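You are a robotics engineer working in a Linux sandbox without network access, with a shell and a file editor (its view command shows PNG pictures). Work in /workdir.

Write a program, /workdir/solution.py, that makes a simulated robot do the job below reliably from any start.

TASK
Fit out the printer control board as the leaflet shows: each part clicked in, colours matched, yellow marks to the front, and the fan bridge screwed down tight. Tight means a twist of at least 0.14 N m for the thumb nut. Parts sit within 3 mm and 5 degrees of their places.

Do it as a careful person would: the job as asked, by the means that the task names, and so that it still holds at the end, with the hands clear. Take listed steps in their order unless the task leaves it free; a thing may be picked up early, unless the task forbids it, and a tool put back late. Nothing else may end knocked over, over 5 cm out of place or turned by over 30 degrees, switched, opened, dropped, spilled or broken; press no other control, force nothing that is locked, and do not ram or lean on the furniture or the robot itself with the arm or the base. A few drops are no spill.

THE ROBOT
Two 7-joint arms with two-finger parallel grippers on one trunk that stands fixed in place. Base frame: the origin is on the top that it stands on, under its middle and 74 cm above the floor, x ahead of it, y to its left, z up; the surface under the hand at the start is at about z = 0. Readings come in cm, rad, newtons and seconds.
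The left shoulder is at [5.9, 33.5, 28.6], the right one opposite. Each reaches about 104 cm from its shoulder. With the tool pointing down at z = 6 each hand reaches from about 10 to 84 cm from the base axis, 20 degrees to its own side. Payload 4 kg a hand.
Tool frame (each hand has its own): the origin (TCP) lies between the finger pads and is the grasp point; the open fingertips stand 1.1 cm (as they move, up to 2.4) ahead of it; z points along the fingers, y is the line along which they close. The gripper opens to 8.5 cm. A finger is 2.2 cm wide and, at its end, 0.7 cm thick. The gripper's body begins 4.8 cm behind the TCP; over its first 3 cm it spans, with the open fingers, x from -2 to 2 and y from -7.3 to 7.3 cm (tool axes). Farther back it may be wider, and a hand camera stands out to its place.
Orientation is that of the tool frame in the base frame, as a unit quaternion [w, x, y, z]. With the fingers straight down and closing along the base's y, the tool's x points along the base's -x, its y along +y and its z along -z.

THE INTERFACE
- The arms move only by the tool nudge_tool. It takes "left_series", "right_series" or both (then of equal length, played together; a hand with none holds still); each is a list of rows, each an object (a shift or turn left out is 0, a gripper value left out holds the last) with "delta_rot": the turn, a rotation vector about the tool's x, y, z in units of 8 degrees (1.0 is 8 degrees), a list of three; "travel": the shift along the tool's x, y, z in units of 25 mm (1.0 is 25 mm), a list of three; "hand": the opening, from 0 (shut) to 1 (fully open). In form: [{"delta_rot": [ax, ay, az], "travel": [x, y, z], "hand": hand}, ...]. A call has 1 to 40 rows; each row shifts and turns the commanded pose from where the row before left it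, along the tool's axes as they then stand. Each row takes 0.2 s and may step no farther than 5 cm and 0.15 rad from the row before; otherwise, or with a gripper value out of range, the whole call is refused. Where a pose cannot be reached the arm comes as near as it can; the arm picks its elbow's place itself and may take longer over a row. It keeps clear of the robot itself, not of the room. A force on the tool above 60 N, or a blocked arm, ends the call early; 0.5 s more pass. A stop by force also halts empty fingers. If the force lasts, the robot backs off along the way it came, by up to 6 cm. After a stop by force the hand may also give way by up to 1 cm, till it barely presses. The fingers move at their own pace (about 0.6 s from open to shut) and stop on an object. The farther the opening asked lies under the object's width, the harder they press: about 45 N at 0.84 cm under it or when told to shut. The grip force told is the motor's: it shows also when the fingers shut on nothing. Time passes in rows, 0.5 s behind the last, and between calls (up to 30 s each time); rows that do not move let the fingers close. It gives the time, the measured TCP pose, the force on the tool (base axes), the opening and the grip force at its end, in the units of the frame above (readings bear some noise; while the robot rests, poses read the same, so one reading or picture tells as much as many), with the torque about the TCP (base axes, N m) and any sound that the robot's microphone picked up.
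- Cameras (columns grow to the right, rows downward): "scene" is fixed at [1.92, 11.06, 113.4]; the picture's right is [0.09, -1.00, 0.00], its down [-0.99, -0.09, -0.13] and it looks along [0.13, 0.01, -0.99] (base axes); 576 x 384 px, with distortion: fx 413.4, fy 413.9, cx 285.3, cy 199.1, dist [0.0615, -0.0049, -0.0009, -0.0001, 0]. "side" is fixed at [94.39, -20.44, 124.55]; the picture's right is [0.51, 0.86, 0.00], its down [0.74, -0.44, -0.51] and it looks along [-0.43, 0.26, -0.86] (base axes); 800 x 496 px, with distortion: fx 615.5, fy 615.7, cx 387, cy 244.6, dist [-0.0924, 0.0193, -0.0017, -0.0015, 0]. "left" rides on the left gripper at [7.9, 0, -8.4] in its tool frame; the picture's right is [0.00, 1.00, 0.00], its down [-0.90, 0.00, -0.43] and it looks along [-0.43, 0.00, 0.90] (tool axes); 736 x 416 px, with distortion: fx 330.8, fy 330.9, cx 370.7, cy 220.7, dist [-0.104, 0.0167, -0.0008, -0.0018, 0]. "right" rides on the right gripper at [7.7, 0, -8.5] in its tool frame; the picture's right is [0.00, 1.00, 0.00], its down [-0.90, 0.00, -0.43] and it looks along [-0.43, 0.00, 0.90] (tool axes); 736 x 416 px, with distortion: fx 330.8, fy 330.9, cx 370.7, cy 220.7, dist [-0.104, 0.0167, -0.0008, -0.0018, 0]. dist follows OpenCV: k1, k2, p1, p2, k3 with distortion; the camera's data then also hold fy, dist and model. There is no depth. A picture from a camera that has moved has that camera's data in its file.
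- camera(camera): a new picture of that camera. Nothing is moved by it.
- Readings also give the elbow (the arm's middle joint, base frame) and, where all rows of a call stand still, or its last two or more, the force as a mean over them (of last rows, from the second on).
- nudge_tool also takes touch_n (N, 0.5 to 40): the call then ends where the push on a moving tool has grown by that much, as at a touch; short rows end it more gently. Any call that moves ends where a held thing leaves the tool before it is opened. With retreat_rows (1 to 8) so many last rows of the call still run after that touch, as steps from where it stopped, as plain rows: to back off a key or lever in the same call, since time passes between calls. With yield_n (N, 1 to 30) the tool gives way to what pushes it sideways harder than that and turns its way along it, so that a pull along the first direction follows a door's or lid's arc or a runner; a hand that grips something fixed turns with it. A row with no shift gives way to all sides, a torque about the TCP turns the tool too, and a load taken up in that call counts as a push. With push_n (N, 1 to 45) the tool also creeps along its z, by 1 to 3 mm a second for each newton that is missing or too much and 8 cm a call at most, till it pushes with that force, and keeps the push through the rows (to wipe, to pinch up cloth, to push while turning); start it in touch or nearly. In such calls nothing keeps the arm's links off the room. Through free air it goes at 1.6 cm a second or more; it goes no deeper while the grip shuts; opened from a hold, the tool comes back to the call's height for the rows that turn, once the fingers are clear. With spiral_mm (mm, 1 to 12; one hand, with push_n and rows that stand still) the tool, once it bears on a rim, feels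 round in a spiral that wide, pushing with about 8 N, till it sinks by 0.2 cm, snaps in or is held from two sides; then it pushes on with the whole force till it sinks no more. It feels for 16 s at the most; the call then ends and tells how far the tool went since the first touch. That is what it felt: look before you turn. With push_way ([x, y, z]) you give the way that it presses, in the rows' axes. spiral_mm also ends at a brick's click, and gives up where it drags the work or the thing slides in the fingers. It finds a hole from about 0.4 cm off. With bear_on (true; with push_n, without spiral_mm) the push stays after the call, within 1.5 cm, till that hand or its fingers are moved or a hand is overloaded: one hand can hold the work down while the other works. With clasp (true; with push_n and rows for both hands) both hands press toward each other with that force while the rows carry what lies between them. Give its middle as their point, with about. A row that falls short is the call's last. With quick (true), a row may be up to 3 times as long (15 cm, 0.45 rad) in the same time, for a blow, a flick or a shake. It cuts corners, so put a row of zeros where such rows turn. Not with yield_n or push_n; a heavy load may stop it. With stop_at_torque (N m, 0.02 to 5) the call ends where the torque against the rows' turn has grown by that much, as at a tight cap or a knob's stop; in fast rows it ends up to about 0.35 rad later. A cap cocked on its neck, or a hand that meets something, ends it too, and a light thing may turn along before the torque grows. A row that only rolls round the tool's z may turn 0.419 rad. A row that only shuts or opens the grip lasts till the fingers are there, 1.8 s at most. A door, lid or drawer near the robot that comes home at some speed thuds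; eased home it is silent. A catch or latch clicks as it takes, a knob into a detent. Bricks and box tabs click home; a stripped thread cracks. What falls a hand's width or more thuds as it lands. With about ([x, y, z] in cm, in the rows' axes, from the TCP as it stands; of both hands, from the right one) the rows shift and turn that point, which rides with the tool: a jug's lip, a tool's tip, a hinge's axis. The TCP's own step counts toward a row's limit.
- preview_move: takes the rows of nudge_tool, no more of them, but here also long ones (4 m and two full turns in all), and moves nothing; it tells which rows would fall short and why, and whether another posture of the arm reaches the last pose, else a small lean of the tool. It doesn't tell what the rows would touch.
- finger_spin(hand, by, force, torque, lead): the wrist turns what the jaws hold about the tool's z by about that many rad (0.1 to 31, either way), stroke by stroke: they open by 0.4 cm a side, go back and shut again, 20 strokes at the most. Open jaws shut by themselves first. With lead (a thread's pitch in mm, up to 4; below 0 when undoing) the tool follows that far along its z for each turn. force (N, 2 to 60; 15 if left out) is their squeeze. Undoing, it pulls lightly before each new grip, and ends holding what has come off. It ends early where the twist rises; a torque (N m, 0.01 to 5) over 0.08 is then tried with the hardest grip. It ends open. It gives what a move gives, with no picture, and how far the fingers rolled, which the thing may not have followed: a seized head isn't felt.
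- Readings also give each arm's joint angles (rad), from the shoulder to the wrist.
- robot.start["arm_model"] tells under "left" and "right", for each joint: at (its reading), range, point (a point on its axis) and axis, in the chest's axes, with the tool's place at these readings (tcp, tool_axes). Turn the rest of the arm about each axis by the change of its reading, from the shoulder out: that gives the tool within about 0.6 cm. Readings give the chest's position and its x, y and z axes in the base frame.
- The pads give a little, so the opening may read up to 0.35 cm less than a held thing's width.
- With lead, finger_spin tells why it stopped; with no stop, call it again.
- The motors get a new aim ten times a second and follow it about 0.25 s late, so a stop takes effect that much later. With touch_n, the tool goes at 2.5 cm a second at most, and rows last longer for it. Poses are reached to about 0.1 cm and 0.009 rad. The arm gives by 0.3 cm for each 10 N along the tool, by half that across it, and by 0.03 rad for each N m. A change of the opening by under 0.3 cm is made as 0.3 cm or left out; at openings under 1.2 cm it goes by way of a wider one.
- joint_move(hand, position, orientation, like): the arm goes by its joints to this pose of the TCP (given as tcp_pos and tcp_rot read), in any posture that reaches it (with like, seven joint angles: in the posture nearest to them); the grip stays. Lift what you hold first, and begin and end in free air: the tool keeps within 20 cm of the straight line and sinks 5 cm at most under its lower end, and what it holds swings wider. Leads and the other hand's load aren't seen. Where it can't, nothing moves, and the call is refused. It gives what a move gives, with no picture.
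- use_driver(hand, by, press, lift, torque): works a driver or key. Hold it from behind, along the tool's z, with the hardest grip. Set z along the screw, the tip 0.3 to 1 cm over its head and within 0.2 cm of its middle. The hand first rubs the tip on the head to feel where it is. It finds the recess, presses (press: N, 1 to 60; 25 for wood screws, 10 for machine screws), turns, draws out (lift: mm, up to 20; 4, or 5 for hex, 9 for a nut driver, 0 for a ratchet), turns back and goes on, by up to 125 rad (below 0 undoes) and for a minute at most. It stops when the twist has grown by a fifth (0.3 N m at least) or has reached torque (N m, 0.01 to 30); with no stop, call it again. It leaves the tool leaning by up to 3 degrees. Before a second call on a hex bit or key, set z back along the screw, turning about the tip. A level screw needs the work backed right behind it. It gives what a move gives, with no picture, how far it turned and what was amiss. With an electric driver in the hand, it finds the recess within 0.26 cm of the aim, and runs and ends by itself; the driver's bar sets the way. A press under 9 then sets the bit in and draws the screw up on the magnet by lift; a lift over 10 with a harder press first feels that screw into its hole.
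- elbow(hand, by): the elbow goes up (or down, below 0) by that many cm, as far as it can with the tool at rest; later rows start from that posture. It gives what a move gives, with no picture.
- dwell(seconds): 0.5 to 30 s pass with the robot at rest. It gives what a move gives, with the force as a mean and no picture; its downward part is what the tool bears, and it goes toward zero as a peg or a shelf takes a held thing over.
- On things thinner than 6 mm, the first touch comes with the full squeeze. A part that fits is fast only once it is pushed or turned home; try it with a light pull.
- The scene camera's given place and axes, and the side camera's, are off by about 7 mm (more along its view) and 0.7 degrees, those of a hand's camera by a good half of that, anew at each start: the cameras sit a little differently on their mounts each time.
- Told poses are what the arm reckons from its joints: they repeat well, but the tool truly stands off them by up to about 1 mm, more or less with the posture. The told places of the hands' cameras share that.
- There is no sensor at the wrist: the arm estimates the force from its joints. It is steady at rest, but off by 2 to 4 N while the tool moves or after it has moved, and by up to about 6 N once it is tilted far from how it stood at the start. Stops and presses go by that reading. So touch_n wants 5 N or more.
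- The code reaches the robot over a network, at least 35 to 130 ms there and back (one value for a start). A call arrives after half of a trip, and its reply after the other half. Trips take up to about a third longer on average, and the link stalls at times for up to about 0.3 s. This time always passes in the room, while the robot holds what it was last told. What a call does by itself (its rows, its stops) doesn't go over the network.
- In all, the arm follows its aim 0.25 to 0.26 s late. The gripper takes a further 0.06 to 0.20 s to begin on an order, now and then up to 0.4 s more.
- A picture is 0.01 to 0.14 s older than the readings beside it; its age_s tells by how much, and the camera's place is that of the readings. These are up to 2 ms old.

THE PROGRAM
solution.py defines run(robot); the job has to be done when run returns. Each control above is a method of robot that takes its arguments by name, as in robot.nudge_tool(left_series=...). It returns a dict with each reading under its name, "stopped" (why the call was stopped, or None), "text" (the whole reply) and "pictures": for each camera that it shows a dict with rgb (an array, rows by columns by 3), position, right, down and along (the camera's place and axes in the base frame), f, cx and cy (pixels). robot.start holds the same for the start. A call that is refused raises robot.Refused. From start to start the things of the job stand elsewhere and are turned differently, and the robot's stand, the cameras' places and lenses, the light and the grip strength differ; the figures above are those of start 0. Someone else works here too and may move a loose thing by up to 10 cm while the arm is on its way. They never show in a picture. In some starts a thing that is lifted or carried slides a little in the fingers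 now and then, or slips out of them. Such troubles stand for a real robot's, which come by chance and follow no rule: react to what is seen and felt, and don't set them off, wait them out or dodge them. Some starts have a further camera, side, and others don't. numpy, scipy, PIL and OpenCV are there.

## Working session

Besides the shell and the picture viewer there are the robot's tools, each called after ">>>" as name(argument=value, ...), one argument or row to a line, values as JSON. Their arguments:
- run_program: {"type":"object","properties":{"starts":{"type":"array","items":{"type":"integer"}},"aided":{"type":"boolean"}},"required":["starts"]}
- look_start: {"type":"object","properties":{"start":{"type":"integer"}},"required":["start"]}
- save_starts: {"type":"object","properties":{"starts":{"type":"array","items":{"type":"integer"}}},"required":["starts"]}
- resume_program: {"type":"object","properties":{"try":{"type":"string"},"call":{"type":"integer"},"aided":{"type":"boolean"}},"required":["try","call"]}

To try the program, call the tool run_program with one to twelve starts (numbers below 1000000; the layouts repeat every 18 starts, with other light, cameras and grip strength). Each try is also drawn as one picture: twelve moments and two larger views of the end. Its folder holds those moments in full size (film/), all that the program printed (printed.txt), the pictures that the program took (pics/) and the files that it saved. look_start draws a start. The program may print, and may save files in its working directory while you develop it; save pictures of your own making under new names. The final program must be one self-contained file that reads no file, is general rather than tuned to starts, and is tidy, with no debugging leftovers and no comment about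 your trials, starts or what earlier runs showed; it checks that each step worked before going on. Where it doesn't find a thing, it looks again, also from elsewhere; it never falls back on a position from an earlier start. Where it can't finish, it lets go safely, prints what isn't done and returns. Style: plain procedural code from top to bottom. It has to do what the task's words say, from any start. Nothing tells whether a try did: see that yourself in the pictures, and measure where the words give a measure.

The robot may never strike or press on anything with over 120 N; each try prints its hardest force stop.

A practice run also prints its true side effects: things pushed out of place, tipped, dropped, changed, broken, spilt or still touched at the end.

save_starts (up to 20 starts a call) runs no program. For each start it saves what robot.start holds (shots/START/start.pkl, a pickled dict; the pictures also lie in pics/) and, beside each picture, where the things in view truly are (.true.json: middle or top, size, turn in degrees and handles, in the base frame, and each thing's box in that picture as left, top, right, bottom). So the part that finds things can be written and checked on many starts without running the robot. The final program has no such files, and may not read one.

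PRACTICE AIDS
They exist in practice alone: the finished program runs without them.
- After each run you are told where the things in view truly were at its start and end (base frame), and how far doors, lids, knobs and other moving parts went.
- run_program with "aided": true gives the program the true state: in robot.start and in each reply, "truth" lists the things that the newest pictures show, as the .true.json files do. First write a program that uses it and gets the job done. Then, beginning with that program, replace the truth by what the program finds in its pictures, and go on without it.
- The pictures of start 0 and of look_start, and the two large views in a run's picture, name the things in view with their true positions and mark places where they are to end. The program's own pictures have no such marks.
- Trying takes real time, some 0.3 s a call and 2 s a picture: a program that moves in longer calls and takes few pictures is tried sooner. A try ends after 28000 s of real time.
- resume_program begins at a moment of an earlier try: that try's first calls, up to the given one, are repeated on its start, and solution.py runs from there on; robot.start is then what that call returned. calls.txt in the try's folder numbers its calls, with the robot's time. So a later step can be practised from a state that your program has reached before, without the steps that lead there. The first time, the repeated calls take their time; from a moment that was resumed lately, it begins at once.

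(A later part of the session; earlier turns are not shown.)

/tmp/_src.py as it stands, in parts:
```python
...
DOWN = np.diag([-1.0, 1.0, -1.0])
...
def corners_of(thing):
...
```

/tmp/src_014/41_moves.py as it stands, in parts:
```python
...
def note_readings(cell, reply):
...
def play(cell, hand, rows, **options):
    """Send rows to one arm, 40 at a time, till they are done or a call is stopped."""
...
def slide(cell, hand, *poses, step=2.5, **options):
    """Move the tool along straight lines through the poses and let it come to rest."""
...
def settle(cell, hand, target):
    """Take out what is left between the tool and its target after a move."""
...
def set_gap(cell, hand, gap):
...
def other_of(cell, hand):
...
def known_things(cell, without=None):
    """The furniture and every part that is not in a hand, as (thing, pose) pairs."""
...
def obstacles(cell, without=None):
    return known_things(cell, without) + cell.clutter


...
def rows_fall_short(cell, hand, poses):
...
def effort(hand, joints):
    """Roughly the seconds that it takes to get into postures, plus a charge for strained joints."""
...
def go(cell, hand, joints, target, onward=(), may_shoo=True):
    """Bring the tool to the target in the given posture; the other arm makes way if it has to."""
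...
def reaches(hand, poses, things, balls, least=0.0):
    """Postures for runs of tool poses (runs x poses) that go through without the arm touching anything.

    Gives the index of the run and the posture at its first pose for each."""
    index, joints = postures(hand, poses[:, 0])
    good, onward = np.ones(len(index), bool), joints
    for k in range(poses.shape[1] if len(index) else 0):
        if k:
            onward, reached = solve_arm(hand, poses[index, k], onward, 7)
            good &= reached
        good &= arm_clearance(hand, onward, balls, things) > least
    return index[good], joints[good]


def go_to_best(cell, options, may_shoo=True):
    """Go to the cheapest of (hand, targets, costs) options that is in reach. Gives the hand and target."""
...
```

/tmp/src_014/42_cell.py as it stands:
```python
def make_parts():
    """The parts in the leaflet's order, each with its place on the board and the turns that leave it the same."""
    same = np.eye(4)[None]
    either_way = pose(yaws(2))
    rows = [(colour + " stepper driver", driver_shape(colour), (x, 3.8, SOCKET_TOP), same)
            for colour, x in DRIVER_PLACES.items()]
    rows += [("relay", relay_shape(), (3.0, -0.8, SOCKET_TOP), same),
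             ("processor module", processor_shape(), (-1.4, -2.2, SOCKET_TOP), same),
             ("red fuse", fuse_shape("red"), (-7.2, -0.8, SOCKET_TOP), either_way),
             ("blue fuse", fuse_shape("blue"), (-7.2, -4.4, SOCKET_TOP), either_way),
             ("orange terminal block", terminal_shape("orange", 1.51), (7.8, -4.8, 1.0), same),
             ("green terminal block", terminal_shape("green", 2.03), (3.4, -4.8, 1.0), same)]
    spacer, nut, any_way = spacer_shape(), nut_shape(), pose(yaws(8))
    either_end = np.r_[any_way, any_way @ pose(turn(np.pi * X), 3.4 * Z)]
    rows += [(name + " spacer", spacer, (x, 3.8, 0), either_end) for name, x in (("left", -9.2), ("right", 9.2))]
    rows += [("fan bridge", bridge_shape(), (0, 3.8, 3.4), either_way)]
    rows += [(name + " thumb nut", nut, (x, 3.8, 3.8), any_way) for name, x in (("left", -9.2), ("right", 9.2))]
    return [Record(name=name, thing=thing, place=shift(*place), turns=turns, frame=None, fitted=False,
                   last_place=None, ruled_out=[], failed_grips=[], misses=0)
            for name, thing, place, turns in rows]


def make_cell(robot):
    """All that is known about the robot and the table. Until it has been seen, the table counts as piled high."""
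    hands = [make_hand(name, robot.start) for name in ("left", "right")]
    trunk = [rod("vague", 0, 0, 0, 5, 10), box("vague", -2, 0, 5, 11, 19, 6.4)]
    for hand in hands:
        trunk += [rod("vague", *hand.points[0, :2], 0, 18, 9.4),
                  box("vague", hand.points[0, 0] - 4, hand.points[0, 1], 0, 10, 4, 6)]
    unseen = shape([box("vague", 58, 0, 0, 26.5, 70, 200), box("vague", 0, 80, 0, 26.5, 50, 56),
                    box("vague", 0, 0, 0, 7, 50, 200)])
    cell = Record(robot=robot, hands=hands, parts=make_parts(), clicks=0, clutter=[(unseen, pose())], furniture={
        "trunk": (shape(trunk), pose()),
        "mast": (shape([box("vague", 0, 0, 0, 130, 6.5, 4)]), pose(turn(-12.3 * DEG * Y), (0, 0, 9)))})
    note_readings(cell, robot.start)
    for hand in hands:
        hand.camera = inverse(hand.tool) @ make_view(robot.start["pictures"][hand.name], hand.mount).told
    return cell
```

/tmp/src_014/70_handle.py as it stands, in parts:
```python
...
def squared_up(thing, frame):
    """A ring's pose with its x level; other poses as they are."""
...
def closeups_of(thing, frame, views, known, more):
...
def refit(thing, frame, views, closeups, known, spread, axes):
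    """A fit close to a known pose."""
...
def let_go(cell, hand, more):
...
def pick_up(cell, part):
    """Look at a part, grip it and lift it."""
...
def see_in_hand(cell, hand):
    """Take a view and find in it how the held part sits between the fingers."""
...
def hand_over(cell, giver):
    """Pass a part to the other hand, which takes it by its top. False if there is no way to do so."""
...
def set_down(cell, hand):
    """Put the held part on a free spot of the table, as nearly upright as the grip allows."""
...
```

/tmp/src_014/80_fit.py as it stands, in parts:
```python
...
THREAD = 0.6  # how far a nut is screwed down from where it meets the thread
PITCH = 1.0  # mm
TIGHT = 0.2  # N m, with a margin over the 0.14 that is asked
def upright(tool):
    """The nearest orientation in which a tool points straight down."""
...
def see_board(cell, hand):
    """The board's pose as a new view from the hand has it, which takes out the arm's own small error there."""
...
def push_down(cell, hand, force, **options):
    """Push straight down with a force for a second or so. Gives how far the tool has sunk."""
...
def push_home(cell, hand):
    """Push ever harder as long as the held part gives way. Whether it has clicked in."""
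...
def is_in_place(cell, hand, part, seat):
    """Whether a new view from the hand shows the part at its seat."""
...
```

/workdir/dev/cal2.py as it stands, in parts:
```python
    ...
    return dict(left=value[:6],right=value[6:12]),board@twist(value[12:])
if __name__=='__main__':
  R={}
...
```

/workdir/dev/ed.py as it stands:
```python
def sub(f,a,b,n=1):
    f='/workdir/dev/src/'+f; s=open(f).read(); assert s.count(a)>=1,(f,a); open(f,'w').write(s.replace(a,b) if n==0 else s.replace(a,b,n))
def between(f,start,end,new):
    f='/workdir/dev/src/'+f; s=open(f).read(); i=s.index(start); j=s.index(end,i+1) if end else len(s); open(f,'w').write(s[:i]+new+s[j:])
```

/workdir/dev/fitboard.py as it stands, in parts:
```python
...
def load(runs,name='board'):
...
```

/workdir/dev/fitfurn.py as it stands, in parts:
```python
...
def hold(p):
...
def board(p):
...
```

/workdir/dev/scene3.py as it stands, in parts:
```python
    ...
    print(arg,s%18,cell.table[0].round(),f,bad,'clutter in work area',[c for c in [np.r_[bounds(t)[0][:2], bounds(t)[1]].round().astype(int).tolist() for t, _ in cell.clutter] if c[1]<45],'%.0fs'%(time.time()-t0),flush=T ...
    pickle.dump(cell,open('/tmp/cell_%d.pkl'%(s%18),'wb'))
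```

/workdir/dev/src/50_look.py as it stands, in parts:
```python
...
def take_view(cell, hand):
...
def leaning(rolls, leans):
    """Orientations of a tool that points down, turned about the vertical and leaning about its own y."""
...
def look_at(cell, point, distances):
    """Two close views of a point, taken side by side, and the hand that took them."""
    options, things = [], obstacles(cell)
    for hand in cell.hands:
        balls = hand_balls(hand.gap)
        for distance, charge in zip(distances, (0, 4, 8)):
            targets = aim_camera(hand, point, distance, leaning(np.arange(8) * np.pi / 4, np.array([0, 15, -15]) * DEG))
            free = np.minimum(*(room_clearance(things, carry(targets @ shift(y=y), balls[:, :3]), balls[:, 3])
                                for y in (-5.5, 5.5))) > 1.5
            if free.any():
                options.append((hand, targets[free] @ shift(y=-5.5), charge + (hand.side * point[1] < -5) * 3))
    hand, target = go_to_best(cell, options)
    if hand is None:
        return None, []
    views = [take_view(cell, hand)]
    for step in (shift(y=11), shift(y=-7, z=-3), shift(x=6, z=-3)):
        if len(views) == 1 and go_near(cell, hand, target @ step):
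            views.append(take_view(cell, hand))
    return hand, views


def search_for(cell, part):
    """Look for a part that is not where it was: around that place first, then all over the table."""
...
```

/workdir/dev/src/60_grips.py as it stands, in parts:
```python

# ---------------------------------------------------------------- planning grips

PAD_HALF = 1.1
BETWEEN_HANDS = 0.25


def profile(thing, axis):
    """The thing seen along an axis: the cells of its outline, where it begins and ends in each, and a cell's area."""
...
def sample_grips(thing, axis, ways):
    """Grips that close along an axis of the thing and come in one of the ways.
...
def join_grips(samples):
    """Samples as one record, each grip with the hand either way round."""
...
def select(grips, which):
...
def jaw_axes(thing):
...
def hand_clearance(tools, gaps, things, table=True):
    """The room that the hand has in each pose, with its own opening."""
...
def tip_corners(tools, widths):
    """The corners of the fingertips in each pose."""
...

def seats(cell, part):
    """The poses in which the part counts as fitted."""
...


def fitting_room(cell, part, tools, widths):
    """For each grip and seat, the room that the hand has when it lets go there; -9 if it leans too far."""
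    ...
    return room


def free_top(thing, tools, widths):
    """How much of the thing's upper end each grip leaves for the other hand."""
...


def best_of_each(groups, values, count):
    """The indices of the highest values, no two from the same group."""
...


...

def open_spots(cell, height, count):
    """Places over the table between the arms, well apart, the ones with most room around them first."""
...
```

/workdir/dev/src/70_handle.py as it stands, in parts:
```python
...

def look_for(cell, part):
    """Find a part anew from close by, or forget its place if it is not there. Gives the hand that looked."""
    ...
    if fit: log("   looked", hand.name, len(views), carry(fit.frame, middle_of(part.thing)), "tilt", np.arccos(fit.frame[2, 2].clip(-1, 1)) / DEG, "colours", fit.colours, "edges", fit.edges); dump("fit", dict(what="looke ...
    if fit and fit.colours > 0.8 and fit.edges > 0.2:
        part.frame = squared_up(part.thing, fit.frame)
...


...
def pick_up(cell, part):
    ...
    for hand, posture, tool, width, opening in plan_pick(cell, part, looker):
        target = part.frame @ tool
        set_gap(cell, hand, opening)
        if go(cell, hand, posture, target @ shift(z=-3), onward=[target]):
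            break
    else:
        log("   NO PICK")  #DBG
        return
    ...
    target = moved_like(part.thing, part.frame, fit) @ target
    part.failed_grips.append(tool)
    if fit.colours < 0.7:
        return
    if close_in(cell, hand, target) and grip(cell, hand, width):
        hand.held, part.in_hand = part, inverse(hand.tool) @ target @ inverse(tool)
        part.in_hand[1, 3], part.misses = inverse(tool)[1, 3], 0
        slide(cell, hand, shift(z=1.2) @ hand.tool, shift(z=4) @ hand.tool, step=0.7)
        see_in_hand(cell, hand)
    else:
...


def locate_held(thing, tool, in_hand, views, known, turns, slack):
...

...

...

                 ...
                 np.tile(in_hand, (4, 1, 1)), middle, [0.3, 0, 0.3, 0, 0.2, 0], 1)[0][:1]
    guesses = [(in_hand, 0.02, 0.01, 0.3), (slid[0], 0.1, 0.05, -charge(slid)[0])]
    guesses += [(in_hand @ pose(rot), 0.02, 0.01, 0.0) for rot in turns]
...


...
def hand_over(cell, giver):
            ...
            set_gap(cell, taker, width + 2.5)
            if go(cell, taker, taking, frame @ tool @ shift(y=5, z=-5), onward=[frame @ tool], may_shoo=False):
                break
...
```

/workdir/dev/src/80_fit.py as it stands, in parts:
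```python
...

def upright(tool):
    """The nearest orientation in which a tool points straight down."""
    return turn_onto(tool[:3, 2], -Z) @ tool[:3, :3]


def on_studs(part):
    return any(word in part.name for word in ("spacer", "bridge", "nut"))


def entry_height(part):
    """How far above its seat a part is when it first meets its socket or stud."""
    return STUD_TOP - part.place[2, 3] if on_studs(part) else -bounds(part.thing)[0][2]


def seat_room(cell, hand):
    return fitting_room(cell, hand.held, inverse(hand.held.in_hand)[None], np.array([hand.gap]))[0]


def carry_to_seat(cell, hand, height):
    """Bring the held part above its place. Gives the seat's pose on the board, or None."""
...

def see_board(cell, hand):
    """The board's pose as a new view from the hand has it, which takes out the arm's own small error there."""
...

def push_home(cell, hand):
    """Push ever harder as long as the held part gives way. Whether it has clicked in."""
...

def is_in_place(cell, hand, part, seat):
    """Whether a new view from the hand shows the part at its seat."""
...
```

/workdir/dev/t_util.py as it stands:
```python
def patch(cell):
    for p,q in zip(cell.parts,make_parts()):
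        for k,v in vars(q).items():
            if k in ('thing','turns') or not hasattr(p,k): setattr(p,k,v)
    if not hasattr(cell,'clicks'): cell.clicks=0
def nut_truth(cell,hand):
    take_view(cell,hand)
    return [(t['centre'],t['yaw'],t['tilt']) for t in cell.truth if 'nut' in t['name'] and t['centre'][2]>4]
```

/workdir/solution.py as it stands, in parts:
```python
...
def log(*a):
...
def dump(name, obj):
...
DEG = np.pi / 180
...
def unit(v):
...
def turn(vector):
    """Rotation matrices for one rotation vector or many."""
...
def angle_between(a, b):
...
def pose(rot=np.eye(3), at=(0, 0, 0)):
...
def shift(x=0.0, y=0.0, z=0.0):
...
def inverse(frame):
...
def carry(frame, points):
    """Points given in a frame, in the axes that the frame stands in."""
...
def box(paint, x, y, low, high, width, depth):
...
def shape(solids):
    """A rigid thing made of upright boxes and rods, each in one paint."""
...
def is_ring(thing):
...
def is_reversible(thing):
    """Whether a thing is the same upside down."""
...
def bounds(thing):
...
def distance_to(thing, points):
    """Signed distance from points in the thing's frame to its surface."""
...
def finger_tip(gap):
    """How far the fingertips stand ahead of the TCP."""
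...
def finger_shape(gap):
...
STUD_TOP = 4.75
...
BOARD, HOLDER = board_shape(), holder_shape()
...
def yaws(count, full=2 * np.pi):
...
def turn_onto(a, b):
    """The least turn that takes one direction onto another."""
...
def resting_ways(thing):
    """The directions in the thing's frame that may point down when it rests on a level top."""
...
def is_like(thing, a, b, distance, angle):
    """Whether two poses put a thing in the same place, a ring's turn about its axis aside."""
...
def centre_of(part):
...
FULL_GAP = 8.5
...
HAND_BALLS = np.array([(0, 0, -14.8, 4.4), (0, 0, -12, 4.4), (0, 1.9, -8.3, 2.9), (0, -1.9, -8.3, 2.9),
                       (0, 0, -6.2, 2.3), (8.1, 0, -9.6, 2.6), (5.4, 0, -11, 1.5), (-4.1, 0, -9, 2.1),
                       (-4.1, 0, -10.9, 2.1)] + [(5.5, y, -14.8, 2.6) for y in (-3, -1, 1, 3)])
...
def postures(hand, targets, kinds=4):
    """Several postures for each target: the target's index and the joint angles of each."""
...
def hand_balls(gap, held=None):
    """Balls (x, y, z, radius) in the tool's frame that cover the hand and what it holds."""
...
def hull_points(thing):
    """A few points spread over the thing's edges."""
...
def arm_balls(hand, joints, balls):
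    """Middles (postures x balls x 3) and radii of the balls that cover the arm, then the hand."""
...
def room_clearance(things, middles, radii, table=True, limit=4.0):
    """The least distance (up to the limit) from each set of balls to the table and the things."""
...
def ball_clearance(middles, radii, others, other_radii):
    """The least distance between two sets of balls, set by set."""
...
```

```bash
cd /workdir/dev; cp -r src /tmp/src_pre2; cat > /tmp/e2.py <<'E'
import sys; sys.path.insert(0,'/workdir/dev')
from ed import *
# ---- grips
between('60_grips.py','def fitting_room(','def free_top(','''def most_lean(part):
    """How far the hand may lean while it fits a part."""
    return (5 if is_nut(part) else 20) * DEG


def fitting_room(cell, part, tools, widths):
    """For each grip and seat, the room that the hand has when it lets go there; -9 if it leans too far."""
    goals = seats(cell, part)[None] @ tools[:, None]
    steep = goals[..., 2, 2] < -np.cos(most_lean(part))
    room, things = np.full(steep.shape, -9.0), obstacles(cell, part)
    widths = np.broadcast_to(widths[:, None], steep.shape)[steep]
    room[steep] = np.minimum(*(hand_clearance(goals[steep], widths + more, things) for more in (0, 0.9)))
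    return room


def seat_postures(cell, hand, part, tools, widths, least):
    """The ways in which a hand can fit a part with some grips: the grip's index, the seat, the posture, the room."""
    room = fitting_room(cell, part, tools, widths)
    grip, seat = np.nonzero(room > least)
    goals = seats(cell, part)[seat] @ tools[grip]
    pressing = np.array([pose(upright(goal), goal[:3, 3]) for goal in goals]).reshape(-1, 4, 4)
    runs = np.stack([shift(z=entry_height(part) + HOVER) @ goals, goals, pressing], 1)
    index, joints = reaches(hand, runs, obstacles(cell, part), HAND_BALLS, 0.5)
    return Record(grip=grip[index], seat=seats(cell, part)[seat[index]], joints=joints, room=room[grip, seat][index])


def top_grips(thing, axes):
    """Firm grips from straight above (or below, where that is the same) on the middle of a thing."""
    grips = join_grips([sample_grips(thing, axis, [-Z, Z] if is_reversible(thing) else [-Z]) for axis in axes])
    return select(grips, (grips.off < 0.15) & (grips.hold > 0.3))


def can_fit(cell, hand, part):
    """Whether a hand gets to a part's place with the part taken from above."""
    grips = top_grips(part.thing, [X] if is_ring(part.thing) else [X, Y])
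    grips = select(grips, best_of_each(directions(grips), -np.abs(grips.bite - 0.5)))
    return len(seat_postures(cell, hand, part, grips.tools, grips.width, 0.1).grip) > 0


''')
between('60_grips.py','def best_of_each(','def open_spots(','''def best_of_each(groups, values, count=1):
    """The indices of the highest values in each group, the highest first."""
    if not len(values):
        return np.zeros(0, int)
    group = np.unique(groups, axis=0, return_inverse=True)[1].ravel()
    order = np.lexsort((-values, group))
    chosen = order[np.arange(len(order)) - np.searchsorted(group[order], group[order]) < count]
    return chosen[np.argsort(-values[chosen])]


def directions(grips):
    return (grips.tools[:, :3, 1:3].reshape(-1, 6) * 20).round()


def grips_from_above(thing, frame):
    """Grips on a thing where it lies that close about level and come from above, straight or leaning."""
    down, samples = -frame[2, :3], []
    for axis in np.r_[jaw_axes(thing), [Z]]:
        if abs(axis @ down) < 0.75:
            steep, side = unit(down - (axis @ down) * axis), np.cross(Z, axis)
            square = [way for way in (Z, -Z, side, -side) if way @ steep > 0.5 and abs(way @ axis) < 0.01]
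            leans = np.array([0, 13, -13, 27, -27, 42, -42, 55, -55]) * DEG
            samples.append(sample_grips(thing, axis, square + list(turn(np.outer(leans, axis)) @ steep)))
    return join_grips(samples)


def picking_grips(cell, part):
    """Collision-free grips on a part where it lies, with the opening to come in with and a value each.

    Further values tell what a grip is good for: to fit the part directly, to pass it on, to stand it upright."""
    thing, frame = part.thing, part.frame
    grips = grips_from_above(thing, frame)
    apart = [(distance_to(t, carry(inverse(f), centre_of(part)[None]))[0], t, f) for t, f in obstacles(cell, part)]
    things, close = ([(t, f) for distance, t, f in apart if distance < limit] for limit in (22, 4))
    tips = room_clearance(close, tip_corners(frame @ grips.tools, grips.width), np.zeros(8))
    lean = np.arccos(np.clip(-(frame @ grips.tools)[:, 2, 2], -1, 1))
    free = free_top(thing, grips.tools, grips.width) - BETWEEN_HANDS
    steep = np.abs(grips.tools[:, 2, 2]) if is_reversible(thing) else -grips.tools[:, 2, 2]
    grips.value = 2.5 * np.minimum(grips.hold, 0.55) + 0.7 * np.minimum(grips.hold, 1.1) - 0.9 * lean ** 2 - \\
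        0.1 * grips.off + 1.5 * np.minimum(tips, 0.12) + 3 * np.minimum(grips.bite - 0.35, 0)
    grips.direct = (5 - 4 * np.sqrt(1 - np.minimum(steep, 1)) - 0.6 * grips.off) * \\
        (steep > np.cos(most_lean(part))) * (on_studs(part) | (grips.bite > 0.36))
    grips.passing = (free > 0.4) * (1 + 1.6 * np.minimum(free, 0.85) - 0.6 * np.maximum(lean - 0.5, 0) +
                                    0.3 * (grips.tools[:, 2, 0] < 0))
    grips.standing = 0.8 * (steep > np.cos(55 * DEG)) * (resting_ways(thing)[:, 2].min() < -0.99)
    grips = select(grips, (tips > 0.05) & (lean < 62 * DEG))
    if not is_ring(thing):
        fits = grips.direct > 0
        corners = tip_corners(part.place @ grips.tools[fits], grips.width[fits])
        grips.direct[fits] *= room_clearance([(BOARD, pose())], corners, np.zeros(8), False) > 0.14
    bins, kept = np.c_[directions(grips), (grips.tools[:, :3, 3] / 0.28).round()], []
    for bonus in (0, grips.direct, grips.passing):
        values = grips.value + bonus
        spread = best_of_each(bins, values)
        kept.append(spread[best_of_each(directions(grips)[spread], values[spread], 8)])
    grips = select(grips, np.unique(np.concatenate(kept)))
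    tools = frame @ grips.tools
    wide, narrow = (np.minimum.reduce([hand_clearance(tools @ shift(z=-back), grips.width + more, things, False)
                                       for back in (0, 1.2, 2.5)]) for more in (1.1, 0.5))
    grips.opening = grips.width + np.where(wide > 0.12, 1.1, 0.5)
    room = np.minimum(np.where(wide > 0.12, wide, narrow), hand_clearance(tools, grips.width, things, False))
    balls = hand_balls(FULL_GAP)
    off_trunk = room_clearance([cell.furniture["trunk"]], carry(tools, balls[:, :3]), balls[:, 3], False, 3.0)
    grips.value += 0.8 * np.minimum(room, 0.4) - 0.4 * (wide <= 0.12) + 0.5 * off_trunk
    return select(grips, (room > 0.04) & (hand_clearance(tools, grips.opening, []) > 0.04))


def plan_pick(cell, part, favourite):
    """The best ways to pick a part up, as (hand, posture before the grip, tool in the part's frame, width, opening)."""
    grips, choices = picking_grips(cell, part), []
    for tool in part.failed_grips:
        grips.value -= 2.0 * (angle_between(grips.tools[:, :3, :3], tool[:3, :3]) < 0.3)
    fits = np.flatnonzero(grips.direct > 0)
    for hand in cell.hands:
        direct = np.zeros(len(grips.value), bool)
        direct[fits[seat_postures(cell, hand, part, grips.tools[fits], grips.width[fits], 0.1).grip]] = True
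        values = grips.value + np.maximum.reduce([
            grips.direct * direct, grips.passing * can_fit(cell, other_of(cell, hand), part), grips.standing])
        best = best_of_each(directions(grips), values)
        tools = part.frame @ grips.tools[best]
        index, joints = reaches(hand, np.stack([tools @ shift(z=-3), tools], 1), obstacles(cell, part), HAND_BALLS, 0.3)
        index = best[index]
        values = values[index] - 0.06 * effort(hand, joints) - 0.3 * (hand is not favourite)
        values += 0.04 * min(hand.side * part.frame[1, 3] + 10, 0)
        choices += [(values[k], hand, joints[k], grips.tools[index[k]], grips.width[index[k]], grips.opening[index[k]])
                    for k in best_of_each(index, values)[:4]]
    choices.sort(key=lambda choice: -choice[0])
    if choices: k = [np.allclose(t, choices[0][3]) for t in grips.tools].index(True); cell.plan = Record(hand=choices[0][1].name, value=choices[0][0], **vars(select(select(grips, [k]), 0))) if 0 else (choices[0][1].name, select(grips, k)); log("   pick plan", choices[0][1].name, "value", choices[0][0], "hold", grips.hold[k], "bite", grips.bite[k], "direct", grips.direct[k], "pass", grips.passing[k], "w", grips.width[k], grips.opening[k], "lean", np.arccos(min(1, -(part.frame @ grips.tools[k])[2, 2])) / DEG, "jaw", grips.tools[k][:3, 1], "way", grips.tools[k][:3, 2], len(choices))  #DBG
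    return [choice[1:] for choice in choices]


def taking_grips(cell, giver):
    """The best few grips in which the other hand can take a held part and fit it."""
    part, given = giver.held, inverse(giver.held.in_hand)
    grips = top_grips(part.thing, [unit(given[:3, 1] * [1, 1, 0] + 1e-6 * X)] if is_ring(part.thing) else [X, Y])
    fingers = [(finger_shape(giver.gap), given)]
    apart = np.minimum(*(hand_clearance(grips.tools, grips.width + more, fingers, False) for more in (0, 1.2)))
    room = fitting_room(cell, part, grips.tools, grips.width).max(1, initial=-9)
    grips.value = 3 * np.minimum(grips.hold, 0.9) + 2 * np.minimum(grips.bite, 0.35) + np.minimum(grips.bite, 0.9) + \\
        2 * apart + 2 * np.minimum(room, 0.3) - grips.off + 0.6 * (grips.tools[:, :3, 0] @ given[:3, 2] < -0.5)
    grips = select(grips, (apart > BETWEEN_HANDS - 0.03) & (room > 0.12))
    grips = select(grips, best_of_each(directions(grips), grips.value))
    ways = seat_postures(cell, other_of(cell, giver), part, grips.tools, grips.width, 0.12)
    return select(grips, np.unique(ways.grip)[:3])


def plan_hand_over(cell, giver):
    """The best ways for the other hand to take a part by its top.

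    Each is the part's pose, the taker's tool in the part's frame, the width, and the two postures."""
    taker, given, holding = other_of(cell, giver), inverse(giver.held.in_hand), hand_balls(giver.gap)
    grips, things, choices = taking_grips(cell, giver), obstacles(cell), []
    spots = np.concatenate([open_spots(cell, height, 6) for height in (6.0, 11.0)])
    for tool, width, value in zip(grips.tools, grips.width, grips.value):
        balls = hand_balls(width + 1.2)
        if ball_clearance(carry(tool, balls[:, :3])[None], balls[:, 3],
                          carry(given, HAND_BALLS[:, :3])[None], HAND_BALLS[:, 3])[0] < 0.5:
            continue
        between = unit(given[:3, 2] + tool[:3, 2] - 0.05 * given[:3, 0])
        hinge = unit(np.cross(between, tool[:3, 2]))
        rots = (yaws(12)[:, None] @ turn_onto(between, -Z) @ turn(np.outer([0, 0.3, -0.3], hinge))).reshape(-1, 3, 3)
        rots = rots[taker.side * (rots @ (given[:3, 2] - tool[:3, 2]))[:, 1] > 0.2]
        frames = pose(rots, spots[:, None] - rots @ given[:3, 3]).reshape(-1, 4, 4)
        first, giving = reaches(giver, frames[:, None] @ given @ np.array([pose(), shift(z=-4)]), things, holding, 2)
        usable = np.unique(first)
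        runs = frames[usable, None] @ tool @ np.array([WATCHING, pose()])
        second, taking = reaches(taker, runs, things, balls, 2)
        pairs = np.argwhere(first[:, None] == usable[second])
        costs = effort(giver, giving)[pairs[:, 0]] + effort(taker, taking)[pairs[:, 1]]
        costs += 3.0 * (first[pairs[:, 0]] // max(len(rots), 1)) / len(spots)
        for k in np.argsort(costs)[:25]:
            a, b = pairs[k]
            arms = arm_balls(giver, giving[a], HAND_BALLS[:2]) + arm_balls(taker, taking[b], HAND_BALLS[:2])
            if ball_clearance(*arms)[0] > 4:
                choices.append((0.15 * costs[k] - value, frames[first[a]], tool, width, giving[a], taking[b]))
    choices.sort(key=lambda choice: choice[0])
    log("   hand-over plan", "bite", grips.bite, "w", grips.width, grips.value, len(choices), *([choices[0][1][:3, 3], "tip z", carry(choices[0][2], finger_tip(choices[0][3]) * Z), "jaw", choices[0][2][:3, 1]] if choices else []))  #DBG
    return [choice[1:] for choice in choices[:5]]


''')
sub('60_grips.py','cell.plan = Record(hand=choices[0][1].name, value=choices[0][0], **vars(select(select(grips, [k]), 0))) if 0 else (choices[0][1].name, select(grips, k));','cell.plan = (choices[0][1].name, select(grips, k));')
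sub('60_grips.py','BETWEEN_HANDS = 0.25\n','''BETWEEN_HANDS = 0.25
HOVER = 1.2  # how far a part is held above its socket or stud while the hand looks
WATCHING = shift(y=5, z=-5)  # from where a hand first looks at a part that it is to take over
''')
sub('60_grips.py','def seats(cell, part):','''def upright(tool):
    """The nearest orientation in which a tool points straight down."""
    return turn_onto(tool[:3, 2], -Z) @ tool[:3, :3]


def is_nut(part):
    return "nut" in part.name


def on_studs(part):
    return any(word in part.name for word in ("spacer", "bridge", "nut"))


def entry_height(part):
    """How far above its seat a part is when it first meets its socket or stud."""
    return STUD_TOP - part.place[2, 3] if on_studs(part) else -bounds(part.thing)[0][2]


def seats(cell, part):''')
sub('41_moves.py','''    index, joints = postures(hand, poses[:, 0])
    good,''','''    if not len(poses):
        return np.zeros(0, int), np.zeros((0, 7))
    index, joints = postures(hand, poses[:, 0])
    good,''')
sub('41_moves.py','''    return known_things(cell, without) + cell.clutter''','''    return [(t, f) for t, f in known_things(cell, without) if bounds(t)[1][2] > 0.1] + cell.clutter''')
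# ---- looking
sub('50_look.py','''                options.append((hand, targets[free] @ shift(y=-5.5), charge + (hand.side * point[1] < -5) * 3))''','''                costs = charge + (hand.side * point[1] < -5) * 3 + cell.random.uniform(0, cell.setbacks, free.sum())
                options.append((hand, targets[free] @ shift(y=-5.5), costs))''')
sub('50_look.py','''    """Two close views of a point, taken side by side, and the hand that took them."""''','''    """Two close views of a point, taken side by side, and the hand that took them.

    The more setbacks there have been, the more it varies from where it looks."""''')
sub('42_cell.py','''    cell = Record(robot=robot, hands=hands, parts=make_parts(), clicks=0, clutter=[(unseen, pose())], furniture={
        "trunk": (shape(trunk), pose()),
        "mast": (shape([box("vague", 0, 0, 0, 130, 6.5, 4)]), pose(turn(-12.3 * DEG * Y), (0, 0, 9)))})
''','''    mast = shape([box("vague", 0, 0, 0, 130, 6.5, 4)]), pose(turn(-12.3 * DEG * Y), (0, 0, 9))
    cell = Record(robot=robot, hands=hands, parts=make_parts(), furniture={"trunk": (shape(trunk), pose()), "mast": mast},
                  clutter=[(unseen, pose())], clicks=0, setbacks=0, random=np.random.default_rng(0))
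''')
sub('42_cell.py','failed_grips=[], misses=0)','failed_grips=[], misses=0, tries=0)')
# ---- handling
sub('70_handle.py','def look_for(','''def is_convincing(fit):
    return fit is not None and min(fit.colours, fit.edges) > 0.2 and fit.colours + 2 * fit.edges > 1.7


def look_for(''')
sub('70_handle.py','    if fit and fit.colours > 0.8 and fit.edges > 0.2:','    if is_convincing(fit):')
sub('70_handle.py','''        target = part.frame @ tool
        set_gap(cell, hand, opening)
        if go(cell, hand, posture, target @ shift(z=-3), onward=[target]):
            break
''','''        target = part.frame @ tool
        part.failed_grips.append(tool)
        set_gap(cell, hand, opening)
        if go(cell, hand, posture, target @ shift(z=-3), onward=[target]) and not rows_fall_short(cell, hand, [target]):
            break
''')
sub('70_handle.py','''    part.failed_grips.append(tool)
    if fit.colours < 0.7:
        return
''','''    if not is_convincing(fit):
        return
''')
sub('70_handle.py','''        slide(cell, hand, shift(z=1.2) @ hand.tool, shift(z=4) @ hand.tool, step=0.7)
''','''        lift = entry_height(part) + 1.5 if np.linalg.norm((seats(cell, part)[0] - part.frame)[:2, 3]) < 1 else 0
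        slide(cell, hand, shift(z=1.2) @ hand.tool, shift(z=max(lift, 4)) @ hand.tool, step=0.7)
''')
sub('70_handle.py','(in_hand, 0.02, 0.01, 0.3)','(in_hand, 0.02, 0.01, 0.7)')
sub('70_handle.py','frame @ tool @ shift(y=5, z=-5), onward','frame @ tool @ WATCHING, onward')
# ---- fitting
between('80_fit.py','def upright(tool)','def see_board(','''def ways_to_seat(cell, hand):
    return seat_postures(cell, hand, hand.held, inverse(hand.held.in_hand)[None], np.array([hand.gap]), 0)


def carry_to_seat(cell, hand):
    """Bring the held part above its place. Gives the seat's pose on the board, or None."""
    ways, above = ways_to_seat(cell, hand), shift(z=entry_height(hand.held) + HOVER)
    for k in np.argsort(effort(hand, ways.joints) - 4 * ways.room)[:5]:
        goal = ways.seat[k] @ inverse(hand.held.in_hand)
        if go(cell, hand, ways.joints[k], above @ goal, onward=[goal]) and not rows_fall_short(cell, hand, [goal]):
            return inverse(cell.board) @ ways.seat[k]
    return None


''')
between('80_fit.py','def push_home(','def is_in_place(','''def bare_spot(cell, hand, seat):
    """The nearest pose, turned like the seat, in which the held part stands on the bare board; or None."""
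    part, line = hand.held, np.arange(-12, 12.1, 0.3)
    places = np.stack(np.meshgrid(line, line, [entry_height(part)]), -1).reshape(-1, 3)
    frames = pose(seat[:3, :3], carry(cell.board, places[(np.abs(places[:, :2]) < [9.5, 5.7]).all(1)]))
    points, things = carry(frames, hull_points(part.thing)), obstacles(cell)
    on_board = (np.abs(carry(inverse(cell.board), points)[..., :2]) < [10.6, 6.6]).all((1, 2))
    free = room_clearance(things, points + 0.45 * Z, np.zeros(points.shape[1]), limit=0.4) > 0.36
    frames = frames[on_board & free]
    frames = frames[hand_clearance(frames @ inverse(part.in_hand), np.full(len(frames), hand.gap), things) > 0.3]
    for frame in frames[np.argsort(np.linalg.norm((frames - seat)[:, :3, 3], axis=1))][:60:12]:
        if not rows_fall_short(cell, hand, [frame @ inverse(part.in_hand)]):
            return frame
    return None


def gauge(cell, hand, seat):
    """Touch the bare board with the held part, to feel how far it stands out of the fingers.

    The hand's camera has told on which line of sight the part is; the touch tells where on that line."""
    part, spot = hand.held, bare_spot(cell, hand, seat)
    if spot is None:
        log("   no gauge spot")  #DBG
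        return
    start, touch = hand.tool, spot @ inverse(part.in_hand)
    over = [pose(tool[:3, :3], [*tool[:2, 3], touch[2, 3] + STUD_TOP + 0.6]) for tool in (start, touch)]
    slide(cell, hand, *over, shift(z=1.0) @ touch, shift(z=0.4) @ touch)
    push_down(cell, hand, 8)
    sight = carry(hand.tool @ part.in_hand, bounds(part.thing)[1][2] / 2 * Z) - carry(hand.tool, hand.camera[:3, 3])
    shorter = float(np.clip(touch[2, 3] - hand.tool[2, 3], -0.5, 0.5))
    log("   gauge", shorter, "at", carry(inverse(cell.board), spot[:3, 3]))  #DBG
    part.in_hand = pose(at=shorter * sight @ hand.tool[:3, :3] / sight[2]) @ part.in_hand
    slide(cell, hand, *over[::-1], start)


def press_home(cell, hand, part, seat, clicks):
    """Press on the middle of a part that stands in its socket, with the shut fingertips, till it has clicked in."""
    target = pose(upright(hand.tool), carry(seat, (bounds(part.thing)[1][2] + finger_tip(0)) * Z))
    slide(cell, hand, shift(z=entry_height(part) + 1.0) @ target)
    set_gap(cell, hand, 0)
    slide(cell, hand, shift(z=-0.2) @ target, step=0.3, touch_n=8)
    for force in (20, 30, 40):
        push_down(cell, hand, force)
        if cell.clicks > clicks:
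            break
    log("   pressed", (hand.tool - target)[:3, 3], hand.force, cell.clicks - clicks)  #DBG
    slide(cell, hand, shift(z=4) @ target)


def click_in(cell, hand, part, seat):
    """Push a held part into its socket, feeling round for it if it bears on the rim, and press it home."""
    clicks, goal = cell.clicks, seat @ inverse(part.in_hand)
    in_slot = goal[2, 3] + entry_height(part) - 0.09
    stands_alone = "driver" in part.name or "processor" in part.name
    push_down(cell, hand, 7)
    if hand.tool[2, 3] > in_slot:
        push_down(cell, hand, 13, spiral_mm=2.5)
    for force in (13, 19) if stands_alone else (13, 19, 26, 33):
        if cell.clicks == clicks and hand.tool[2, 3] < in_slot:
            push_down(cell, hand, force)
    moved = (hand.tool - goal)[:3, 3]
    log("   sunk to", inverse(cell.board)[:3, :3] @ moved, "of", entry_height(part), "clicks", cell.clicks - clicks)  #DBG
    if cell.clicks > clicks or (stands_alone and moved[2] < 0.25 and np.linalg.norm(moved[:2]) < 0.3):
        let_go(cell, hand, 0.9)
        slide(cell, hand, shift(z=3) @ hand.tool, step=1.0)
        press_home(cell, hand, part, seat, clicks)
        part.fitted = cell.clicks > clicks


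def slip_on(cell, hand, part, seat):
    """Let a held spacer or the bridge down over the studs, feeling round for them if it bears on their tops."""
    goal = seat @ inverse(part.in_hand)
    slide(cell, hand, shift(z=-0.5) @ goal, step=0.4, touch_n=6)
    log("      touch at", (hand.tool - goal)[:3, 3])  #DBG
    if hand.tool[2, 3] - goal[2, 3] > 0.25:
        push_down(cell, hand, 10, spiral_mm=4)
    log("   sunk to", inverse(cell.board)[:3, :3] @ (hand.tool - goal)[:3, 3], "of", entry_height(part))  #DBG
    height = hand.tool[2, 3] - goal[2, 3]
    if height < 0.6:
        let_go(cell, hand, 0.9)
        slide(cell, hand, shift(z=entry_height(part) + 1) @ hand.tool, step=1.0)
        part.fitted = is_in_place(cell, hand, part, seat, abs(height) < 0.25)


''')
between('80_fit.py','def is_in_place(','# ----------------------------------------------------------------','''def is_in_place(cell, hand, part, seat, felt):
    """Whether a new view from the hand shows the part at its seat; less will do where it has been felt there."""
    views, known = [take_view(cell, hand)], known_things(cell, part)
    fit = refit(part.thing, seat, views, closeups_of(part.thing, seat, views, known, 0.8), known,
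                [0.3, 0.3, 0.02, 0.01, 0.01, 0.02], np.eye(3))
    log("   in place", (fit.frame - seat)[:3, 3], "colours", fit.colours, "edges", fit.edges, felt); dump("fit", dict(what="placed", name=part.name, frame=fit.frame, n=1))  #DBG
    if felt:
        return fit.colours > 0 or fit.edges > 0.5
    return is_convincing(fit) and is_like(part.thing, fit.frame, seat, 0.4, 0.1)


def roll_room(hand):
    """How far the wrist can still turn the tool about its z."""
    if hand.axes[6] @ hand.home[:3, 2] > 0:
        return hand.limits[1, 6] - hand.joints[6]
    return hand.joints[6] - hand.limits[0, 6]


def tighten(cell, hand):
    """Turn a nut till its twist rises to that of a tight one twice running. Gives the turn up to each such rise."""
    rolled, rises, running = 0.0, [], 0
    for _ in range(10):
        angle = 1.5 if running or (rises and rolled > 0.8 * FULL_TURN) else 4 * np.pi
        squeeze = min(20 + 10 * (len(rises) - running), 40)
        reply = note_readings(cell, cell.robot.finger_spin(
            hand=hand.name, by=angle, force=squeeze, torque=TIGHT, lead=PITCH))
        rolled += reply.get("fingers rolled", 0.0)
        running = running + 1 if "torque asked" in str(reply["stopped"]) else 0
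        rises += [rolled] if running else []
        if running == 2 or rolled > 1.3 * FULL_TURN:
            break
    return rises


def screw_down(cell, hand, part, seat):
    """Set a held nut on its stud, take it anew from straight above and turn it till it is tight."""
    goal = seat @ inverse(part.in_hand)
    slide(cell, hand, shift(z=0.2) @ goal, step=0.2, touch_n=6)
    push_down(cell, hand, 8, spiral_mm=3)
    log("   sunk to", inverse(cell.board)[:3, :3] @ (hand.tool - goal)[:3, 3], "of", entry_height(part))  #DBG
    if abs(hand.tool[2, 3] - goal[2, 3] - THREAD) > 0.25:
        return
    centred = pose(upright(hand.tool), carry(hand.tool @ part.in_hand, (0.45 + finger_tip(hand.gap)) * Z))
    let_go(cell, hand, 0.9)
    slide(cell, hand, centred, centred @ pose(turn(min(roll_room(hand) - 1.5, 0) * Z)), step=0.5)
    rises = []
    if grip(cell, hand, 2 * bounds(part.thing)[1][0]):
        play(cell, hand, [{"delta_rot": [0, 0, 1]}] * 7, push_n=5)
        rises = tighten(cell, hand)
    set_gap(cell, hand, 3.2)
    slide(cell, hand, shift(z=3) @ hand.tool, step=1.0)
    part.fitted = bool(rises) and (rises[-1] > 0.7 * FULL_TURN or is_in_place(cell, hand, part, seat, False))


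def aim_aside(part):
    """A small shift across the part's slots, which is a different one at each try."""
    lowest = part.thing.half[(part.thing.middle - part.thing.half)[:, 2].argmin()]
    return pose(at=(0, 0, 0.13, -0.13)[part.tries % 4] * (X if lowest[0] < lowest[1] else Y))


def put_in(cell, hand):
    """Set the held part into its place and make it fast. If it doesn't go in, lift it off and look at it again."""
    part = hand.held
    place = carry_to_seat(cell, hand)
    part.misses += 4 if place is None else 2
    if place is None:
        return
    seat = see_board(cell, hand) @ place
    if not on_studs(part):
        gauge(cell, hand, seat)
    above = shift(z=entry_height(part) + 0.3) @ seat @ aim_aside(part) @ inverse(part.in_hand)
    part.tries += 1
    if not slide(cell, hand, shift(z=0.5) @ above, above, step=0.3, touch_n=8)["stopped"]:
        settle(cell, hand, above)
    (screw_down if is_nut(part) else slip_on if on_studs(part) else click_in)(cell, hand, part, seat)
    if hand.held is None:
        part.frame = cell.board @ place
    else:
        slide(cell, hand, shift(z=1.2) @ above, step=0.5)
        go_to_best(cell, [(hand, pose(hand.tool[:3, :3], open_spots(cell, 6.0, 4)), 0)])
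        see_in_hand(cell, hand)


def fit_part(cell, part):
    """Take the next step that a part needs, whatever has become of it, till it is fitted."""
    log("====", part.name); cell.tag = part.name  #DBG
    searches = 0
    for step in range(36):
        hand = next((h for h in cell.hands if h.held is part), None)
        cell.setbacks = max(step - 2, 0)
        try:
            if hand is None and part.frame is None:
                searches += 1
                if searches > 6:
                    break
                search_for(cell, part)
            elif hand is None:
                pick_up(cell, part)
            elif part.misses > 3:
                set_down(cell, hand)
            elif len(ways_to_seat(cell, hand).grip):
                put_in(cell, hand)
            elif not hand_over(cell, hand):
                set_down(cell, hand)
        except (Slipped, cell.robot.Refused) as trouble:
            log("   SLIPPED", repr(trouble))  #DBG
            continue
        if part.fitted:
            break
    return part.fitted
''') if 0 else None
E
python3 - <<'E'
s=open('/tmp/e2.py').read()
s=s.replace("between('80_fit.py','def is_in_place(','# ----------------------------------------------------------------',","between('80_fit.py','def is_in_place(',None,").replace("''') if 0 else None","''')")
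s+='''
sub('80_fit.py','THREAD = 0.6  # how far a nut is screwed down from where it meets the thread','THREAD = 0.55  # how far a nut is screwed down from where it meets the thread')
sub('80_fit.py','PITCH = 1.0  # mm\\n','PITCH = 1.0  # mm\\nFULL_TURN = 38.0  # about the turn that takes a nut all the way down\\n')
'''
open('/tmp/e2.py','w').write(s)
E
python3 /tmp/e2.py; python3 build.py t_full.py; python3 -m pyflakes /workdir/solution.py 2>&1 | head; grep -h "sunk to.*0.95" /workdir/runs/01[24]_start*/log.txt | awk '{print $(NF-2)}' | tr '\n' ' '
```

```text
2438 lines
python3.13: No module named pyflakes
0.9] 0.44] 0.46] 0.42] 0.59] 0.46] 0.51] 0.47] ] 0.61] 0.47] 0.44] 0.57] 0.53] 0.52] 
```

```bash
cd /workdir/runs; python3 - <<'E'
import glob,re
import numpy as np
L=[];B=[]
for d in sorted(glob.glob('014_start*')):
    name=''
    for l in open(d+'/log.txt'):
        if '====' in l: name=l.split('==== ')[1].strip()
        m=re.search(r'looked.*colours (\S+) edges (\S+)',l)
        if m: L.append((d[-2:],l[1:5],name,float(m[1]),float(m[2])))
        m=re.search(r'before grip \[.*\] (\S+) (\S+)',l)
        if m: B.append((d[-2:],l[1:5],name,float(m[1]),float(m[2])))
for nm,A in (('looked',L),('before',B)):
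    print(nm,len(A))
    for a in A:
        if a[3]+2*a[4]<2.2 or min(a[3:])<0.35: print('  ',a,'OK' if a[3]+2*a[4]>1.7 and min(a[3:])>0.2 else 'no')
E
```

```text
looked 302
   ('91', ' 130', 'purple stepper driver', -1.97, 0.01) no
   ('91', '2515', 'right thumb nut', 3.13, 0.34) OK
   ('92', '1945', 'right thumb nut', 2.97, 0.28) OK
   ('93', '1353', 'left thumb nut', 2.72, 0.32) OK
   ('94', ' 471', 'white stepper driver', 0.74, 0.7) OK
   ('94', ' 528', 'white stepper driver', 0.93, 0.17) no
   ('94', ' 547', 'white stepper driver', 1.16, 0.24) no
   ('94', ' 562', 'white stepper driver', -0.03, 0.0) no
   ('94', ' 577', 'white stepper driver', 0.05, 0.34) no
   ('94', ' 655', 'processor module', -0.33, 0.01) no
   ('95', ' 896', 'blue fuse', -0.01, 0.0) no
   ('95', ' 973', 'orange terminal block', 3.1, 0.33) OK
   ('97', '1094', 'left thumb nut', 3.06, 0.33) OK
before 212
   ('91', ' 126', 'purple stepper driver', -3.29, 0.0) no
   ('91', '1104', 'red fuse', 3.9, 0.25) OK
   ('91', '1666', 'blue fuse', 0.62, 0.77) OK
   ('91', '1689', 'blue fuse', 0.35, 0.74) OK
   ('91', '1793', 'orange terminal block', 2.2, 0.18) no
   ('91', '1928', 'orange terminal block', 2.35, 0.25) OK
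   ('91', '2208', 'left thumb nut', 2.84, 0.31) OK
   ('93', '1007', 'orange terminal block', 3.35, 0.34) OK
   ('93', '1363', 'left thumb nut', 3.18, 0.3) OK
   ('94', ' 466', 'white stepper driver', 0.31, 0.77) OK
   ('94', ' 556', 'white stepper driver', -0.36, 0.11) no
   ('95', ' 400', 'white stepper driver', 1.24, 0.4) OK
   ('97', '1387', 'right thumb nut', 3.28, 0.18) no
   ('98', ' 763', 'processor module', 0.23, 0.24) no
   ('98', '1643', 'left thumb nut', -3.63, 0.01) no
   ('98', '1654', 'left thumb nut', 1.03, 0.22) no
```

```bash
cd /workdir/dev; python3 - <<'E'
from ed import *
sub('70_handle.py','''    if not is_convincing(fit):
        return
''','''    if fit.colours < 2 and not is_convincing(fit):
        return
''')
E
cat > chain.py <<'E'
from lib import *
import lib; lib.log=lambda *a: None; lib.rows_fall_short=lambda *a: False
exec(open('t_util.py').read())
def prep(k):
    cell=pickle.load(open('/tmp/cell_%d.pkl'%k,'rb')); patch(cell); cell.setbacks=0; cell.random=np.random.default_rng(0)
    for h in cell.hands:
        h.held=None; t=pose(DOWN,(35,h.side*30,30))
        i,j=postures(h,t[None]); h.joints=j[0]; h.tool=t; h.gap=2
    return cell
def chain(cell,part,gauge=True):
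    """returns a code string"""
    out=''
    for attempt in range(3):
        ch=plan_pick(cell,part,None)
        if not ch: return out+'N'
        hand,posture,tool,width,opening=ch[0]
        j0=[h.joints for h in cell.hands]
        hand.held,part.in_hand,hand.gap=part,inverse(tool),width-0.1
        lean=np.arccos(min(1,-(part.frame@tool)[2,2]))/DEG
        out+=hand.name[0]+('%d'%lean if lean>30 else '')
        if not len(ways_to_seat(cell,hand).grip):
            hv=plan_hand_over(cell,hand)
            if not hv:
                out+='D'
                ways=[w for w in resting_ways(part.thing) if tool[:3,2]@w>np.cos(58*DEG)]
                hand.held=None
                if not ways: return out+'?'
                way=min(ways,key=lambda w:-abs(w[2]) if is_reversible(part.thing) else w[2])
                part.frame=squared_up(part.thing,pose(turn_onto(way,-Z),open_spots(cell,0.,1)[0]+(corners_of(part.thing)@way).max()*Z)); continue
            frame,tool,width,_,_=hv[0]; hand.held=None; hand=other_of(cell,hand)
            hand.held,part.in_hand,hand.gap=part,inverse(tool),width-0.1
            out+='h%.1f'%(bounds(part.thing)[1][2]-abs(carry(tool,finger_tip(width)*Z)[2]) if not is_reversible(part.thing) else 0)+('^' if frame[2,3]>9 else '')
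        w=ways_to_seat(cell,hand)
        if not len(w.grip): hand.held=None; return out+'X'
        if gauge and not on_studs(part):
            s=bare_spot(cell,hand,w.seat[0]); out+='g-' if s is None else 'g%d'%np.linalg.norm((s-w.seat[0])[:2,3])
        hand.held=None; return out
    return out+'L'
if __name__=='__main__':
    for k in map(int,sys.argv[1:]):
        cell=prep(k); o=[]; t0=time.time()
        for part in cell.parts:
            o.append(chain(cell,part)); part.frame=cell.board@part.place; part.fitted=True
        print(k,' '.join(o),'%.0fs'%(time.time()-t0),flush=True)
E
export OMP_NUM_THREADS=1 OPENBLAS_NUM_THREADS=1
(timeout 560 python3 chain.py 0 1 2 3 4 5 6 7 8 > /tmp/o1 2>&1 & timeout 560 python3 chain.py 9 10 11 12 13 14 15 16 17 > /tmp/o2 2>&1; wait); cat /tmp/o1 /tmp/o2
```

```text
0 lh0.8^g2 rh0.8g0 lh0.7g0 lh0.8g2 l41h0.5^g1 lg2 rh0.5^g0 rh0.5^g0 lh1.0g1 lh1.0g3 l r r r lh0.7^ 147s
1 l41h0.8^g2 lh0.8^g0 N lh0.8g2 l41Drg2 lDrg2 rDlh0.5g0 rDlh0.5g0 lh1.0g1 lDlDlDL r r r rh0.8^ l 146s
2 lh0.8^g2 lh0.8g0 lh0.8^g0 lh0.8g2 rh0.8g2 lg2 rDrh0.5g0 rh0.5g0 rh1.0g1 lDr55g3 r r r lDrDrDL lh0.7^ 153s
9 rh0.8g2 rh0.8g0 l55Dlg0 lh0.8g2 lh0.8g2 lg2 lh0.5^g0 lDlg0 lh1.0g1 rh1.0^g2 l r r l rh0.7^ 169s
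10 lh0.8^g2 lh0.8^g0 lh0.8^g0 lh0.8^g2 lh0.8^g2 lg2 rh0.5g0 rh0.5g0 lh1.0g1 lh1.0g3 r r r l rDl 175s
11 lh0.8g2 lh0.8g0 lh0.7g0 rh0.8g2 rh0.8g2 lg2 rDrh0.5^g0 rh0.5^g0 rh1.0g1 rh1.0g3 r r r l rDlDlDL 185s
```

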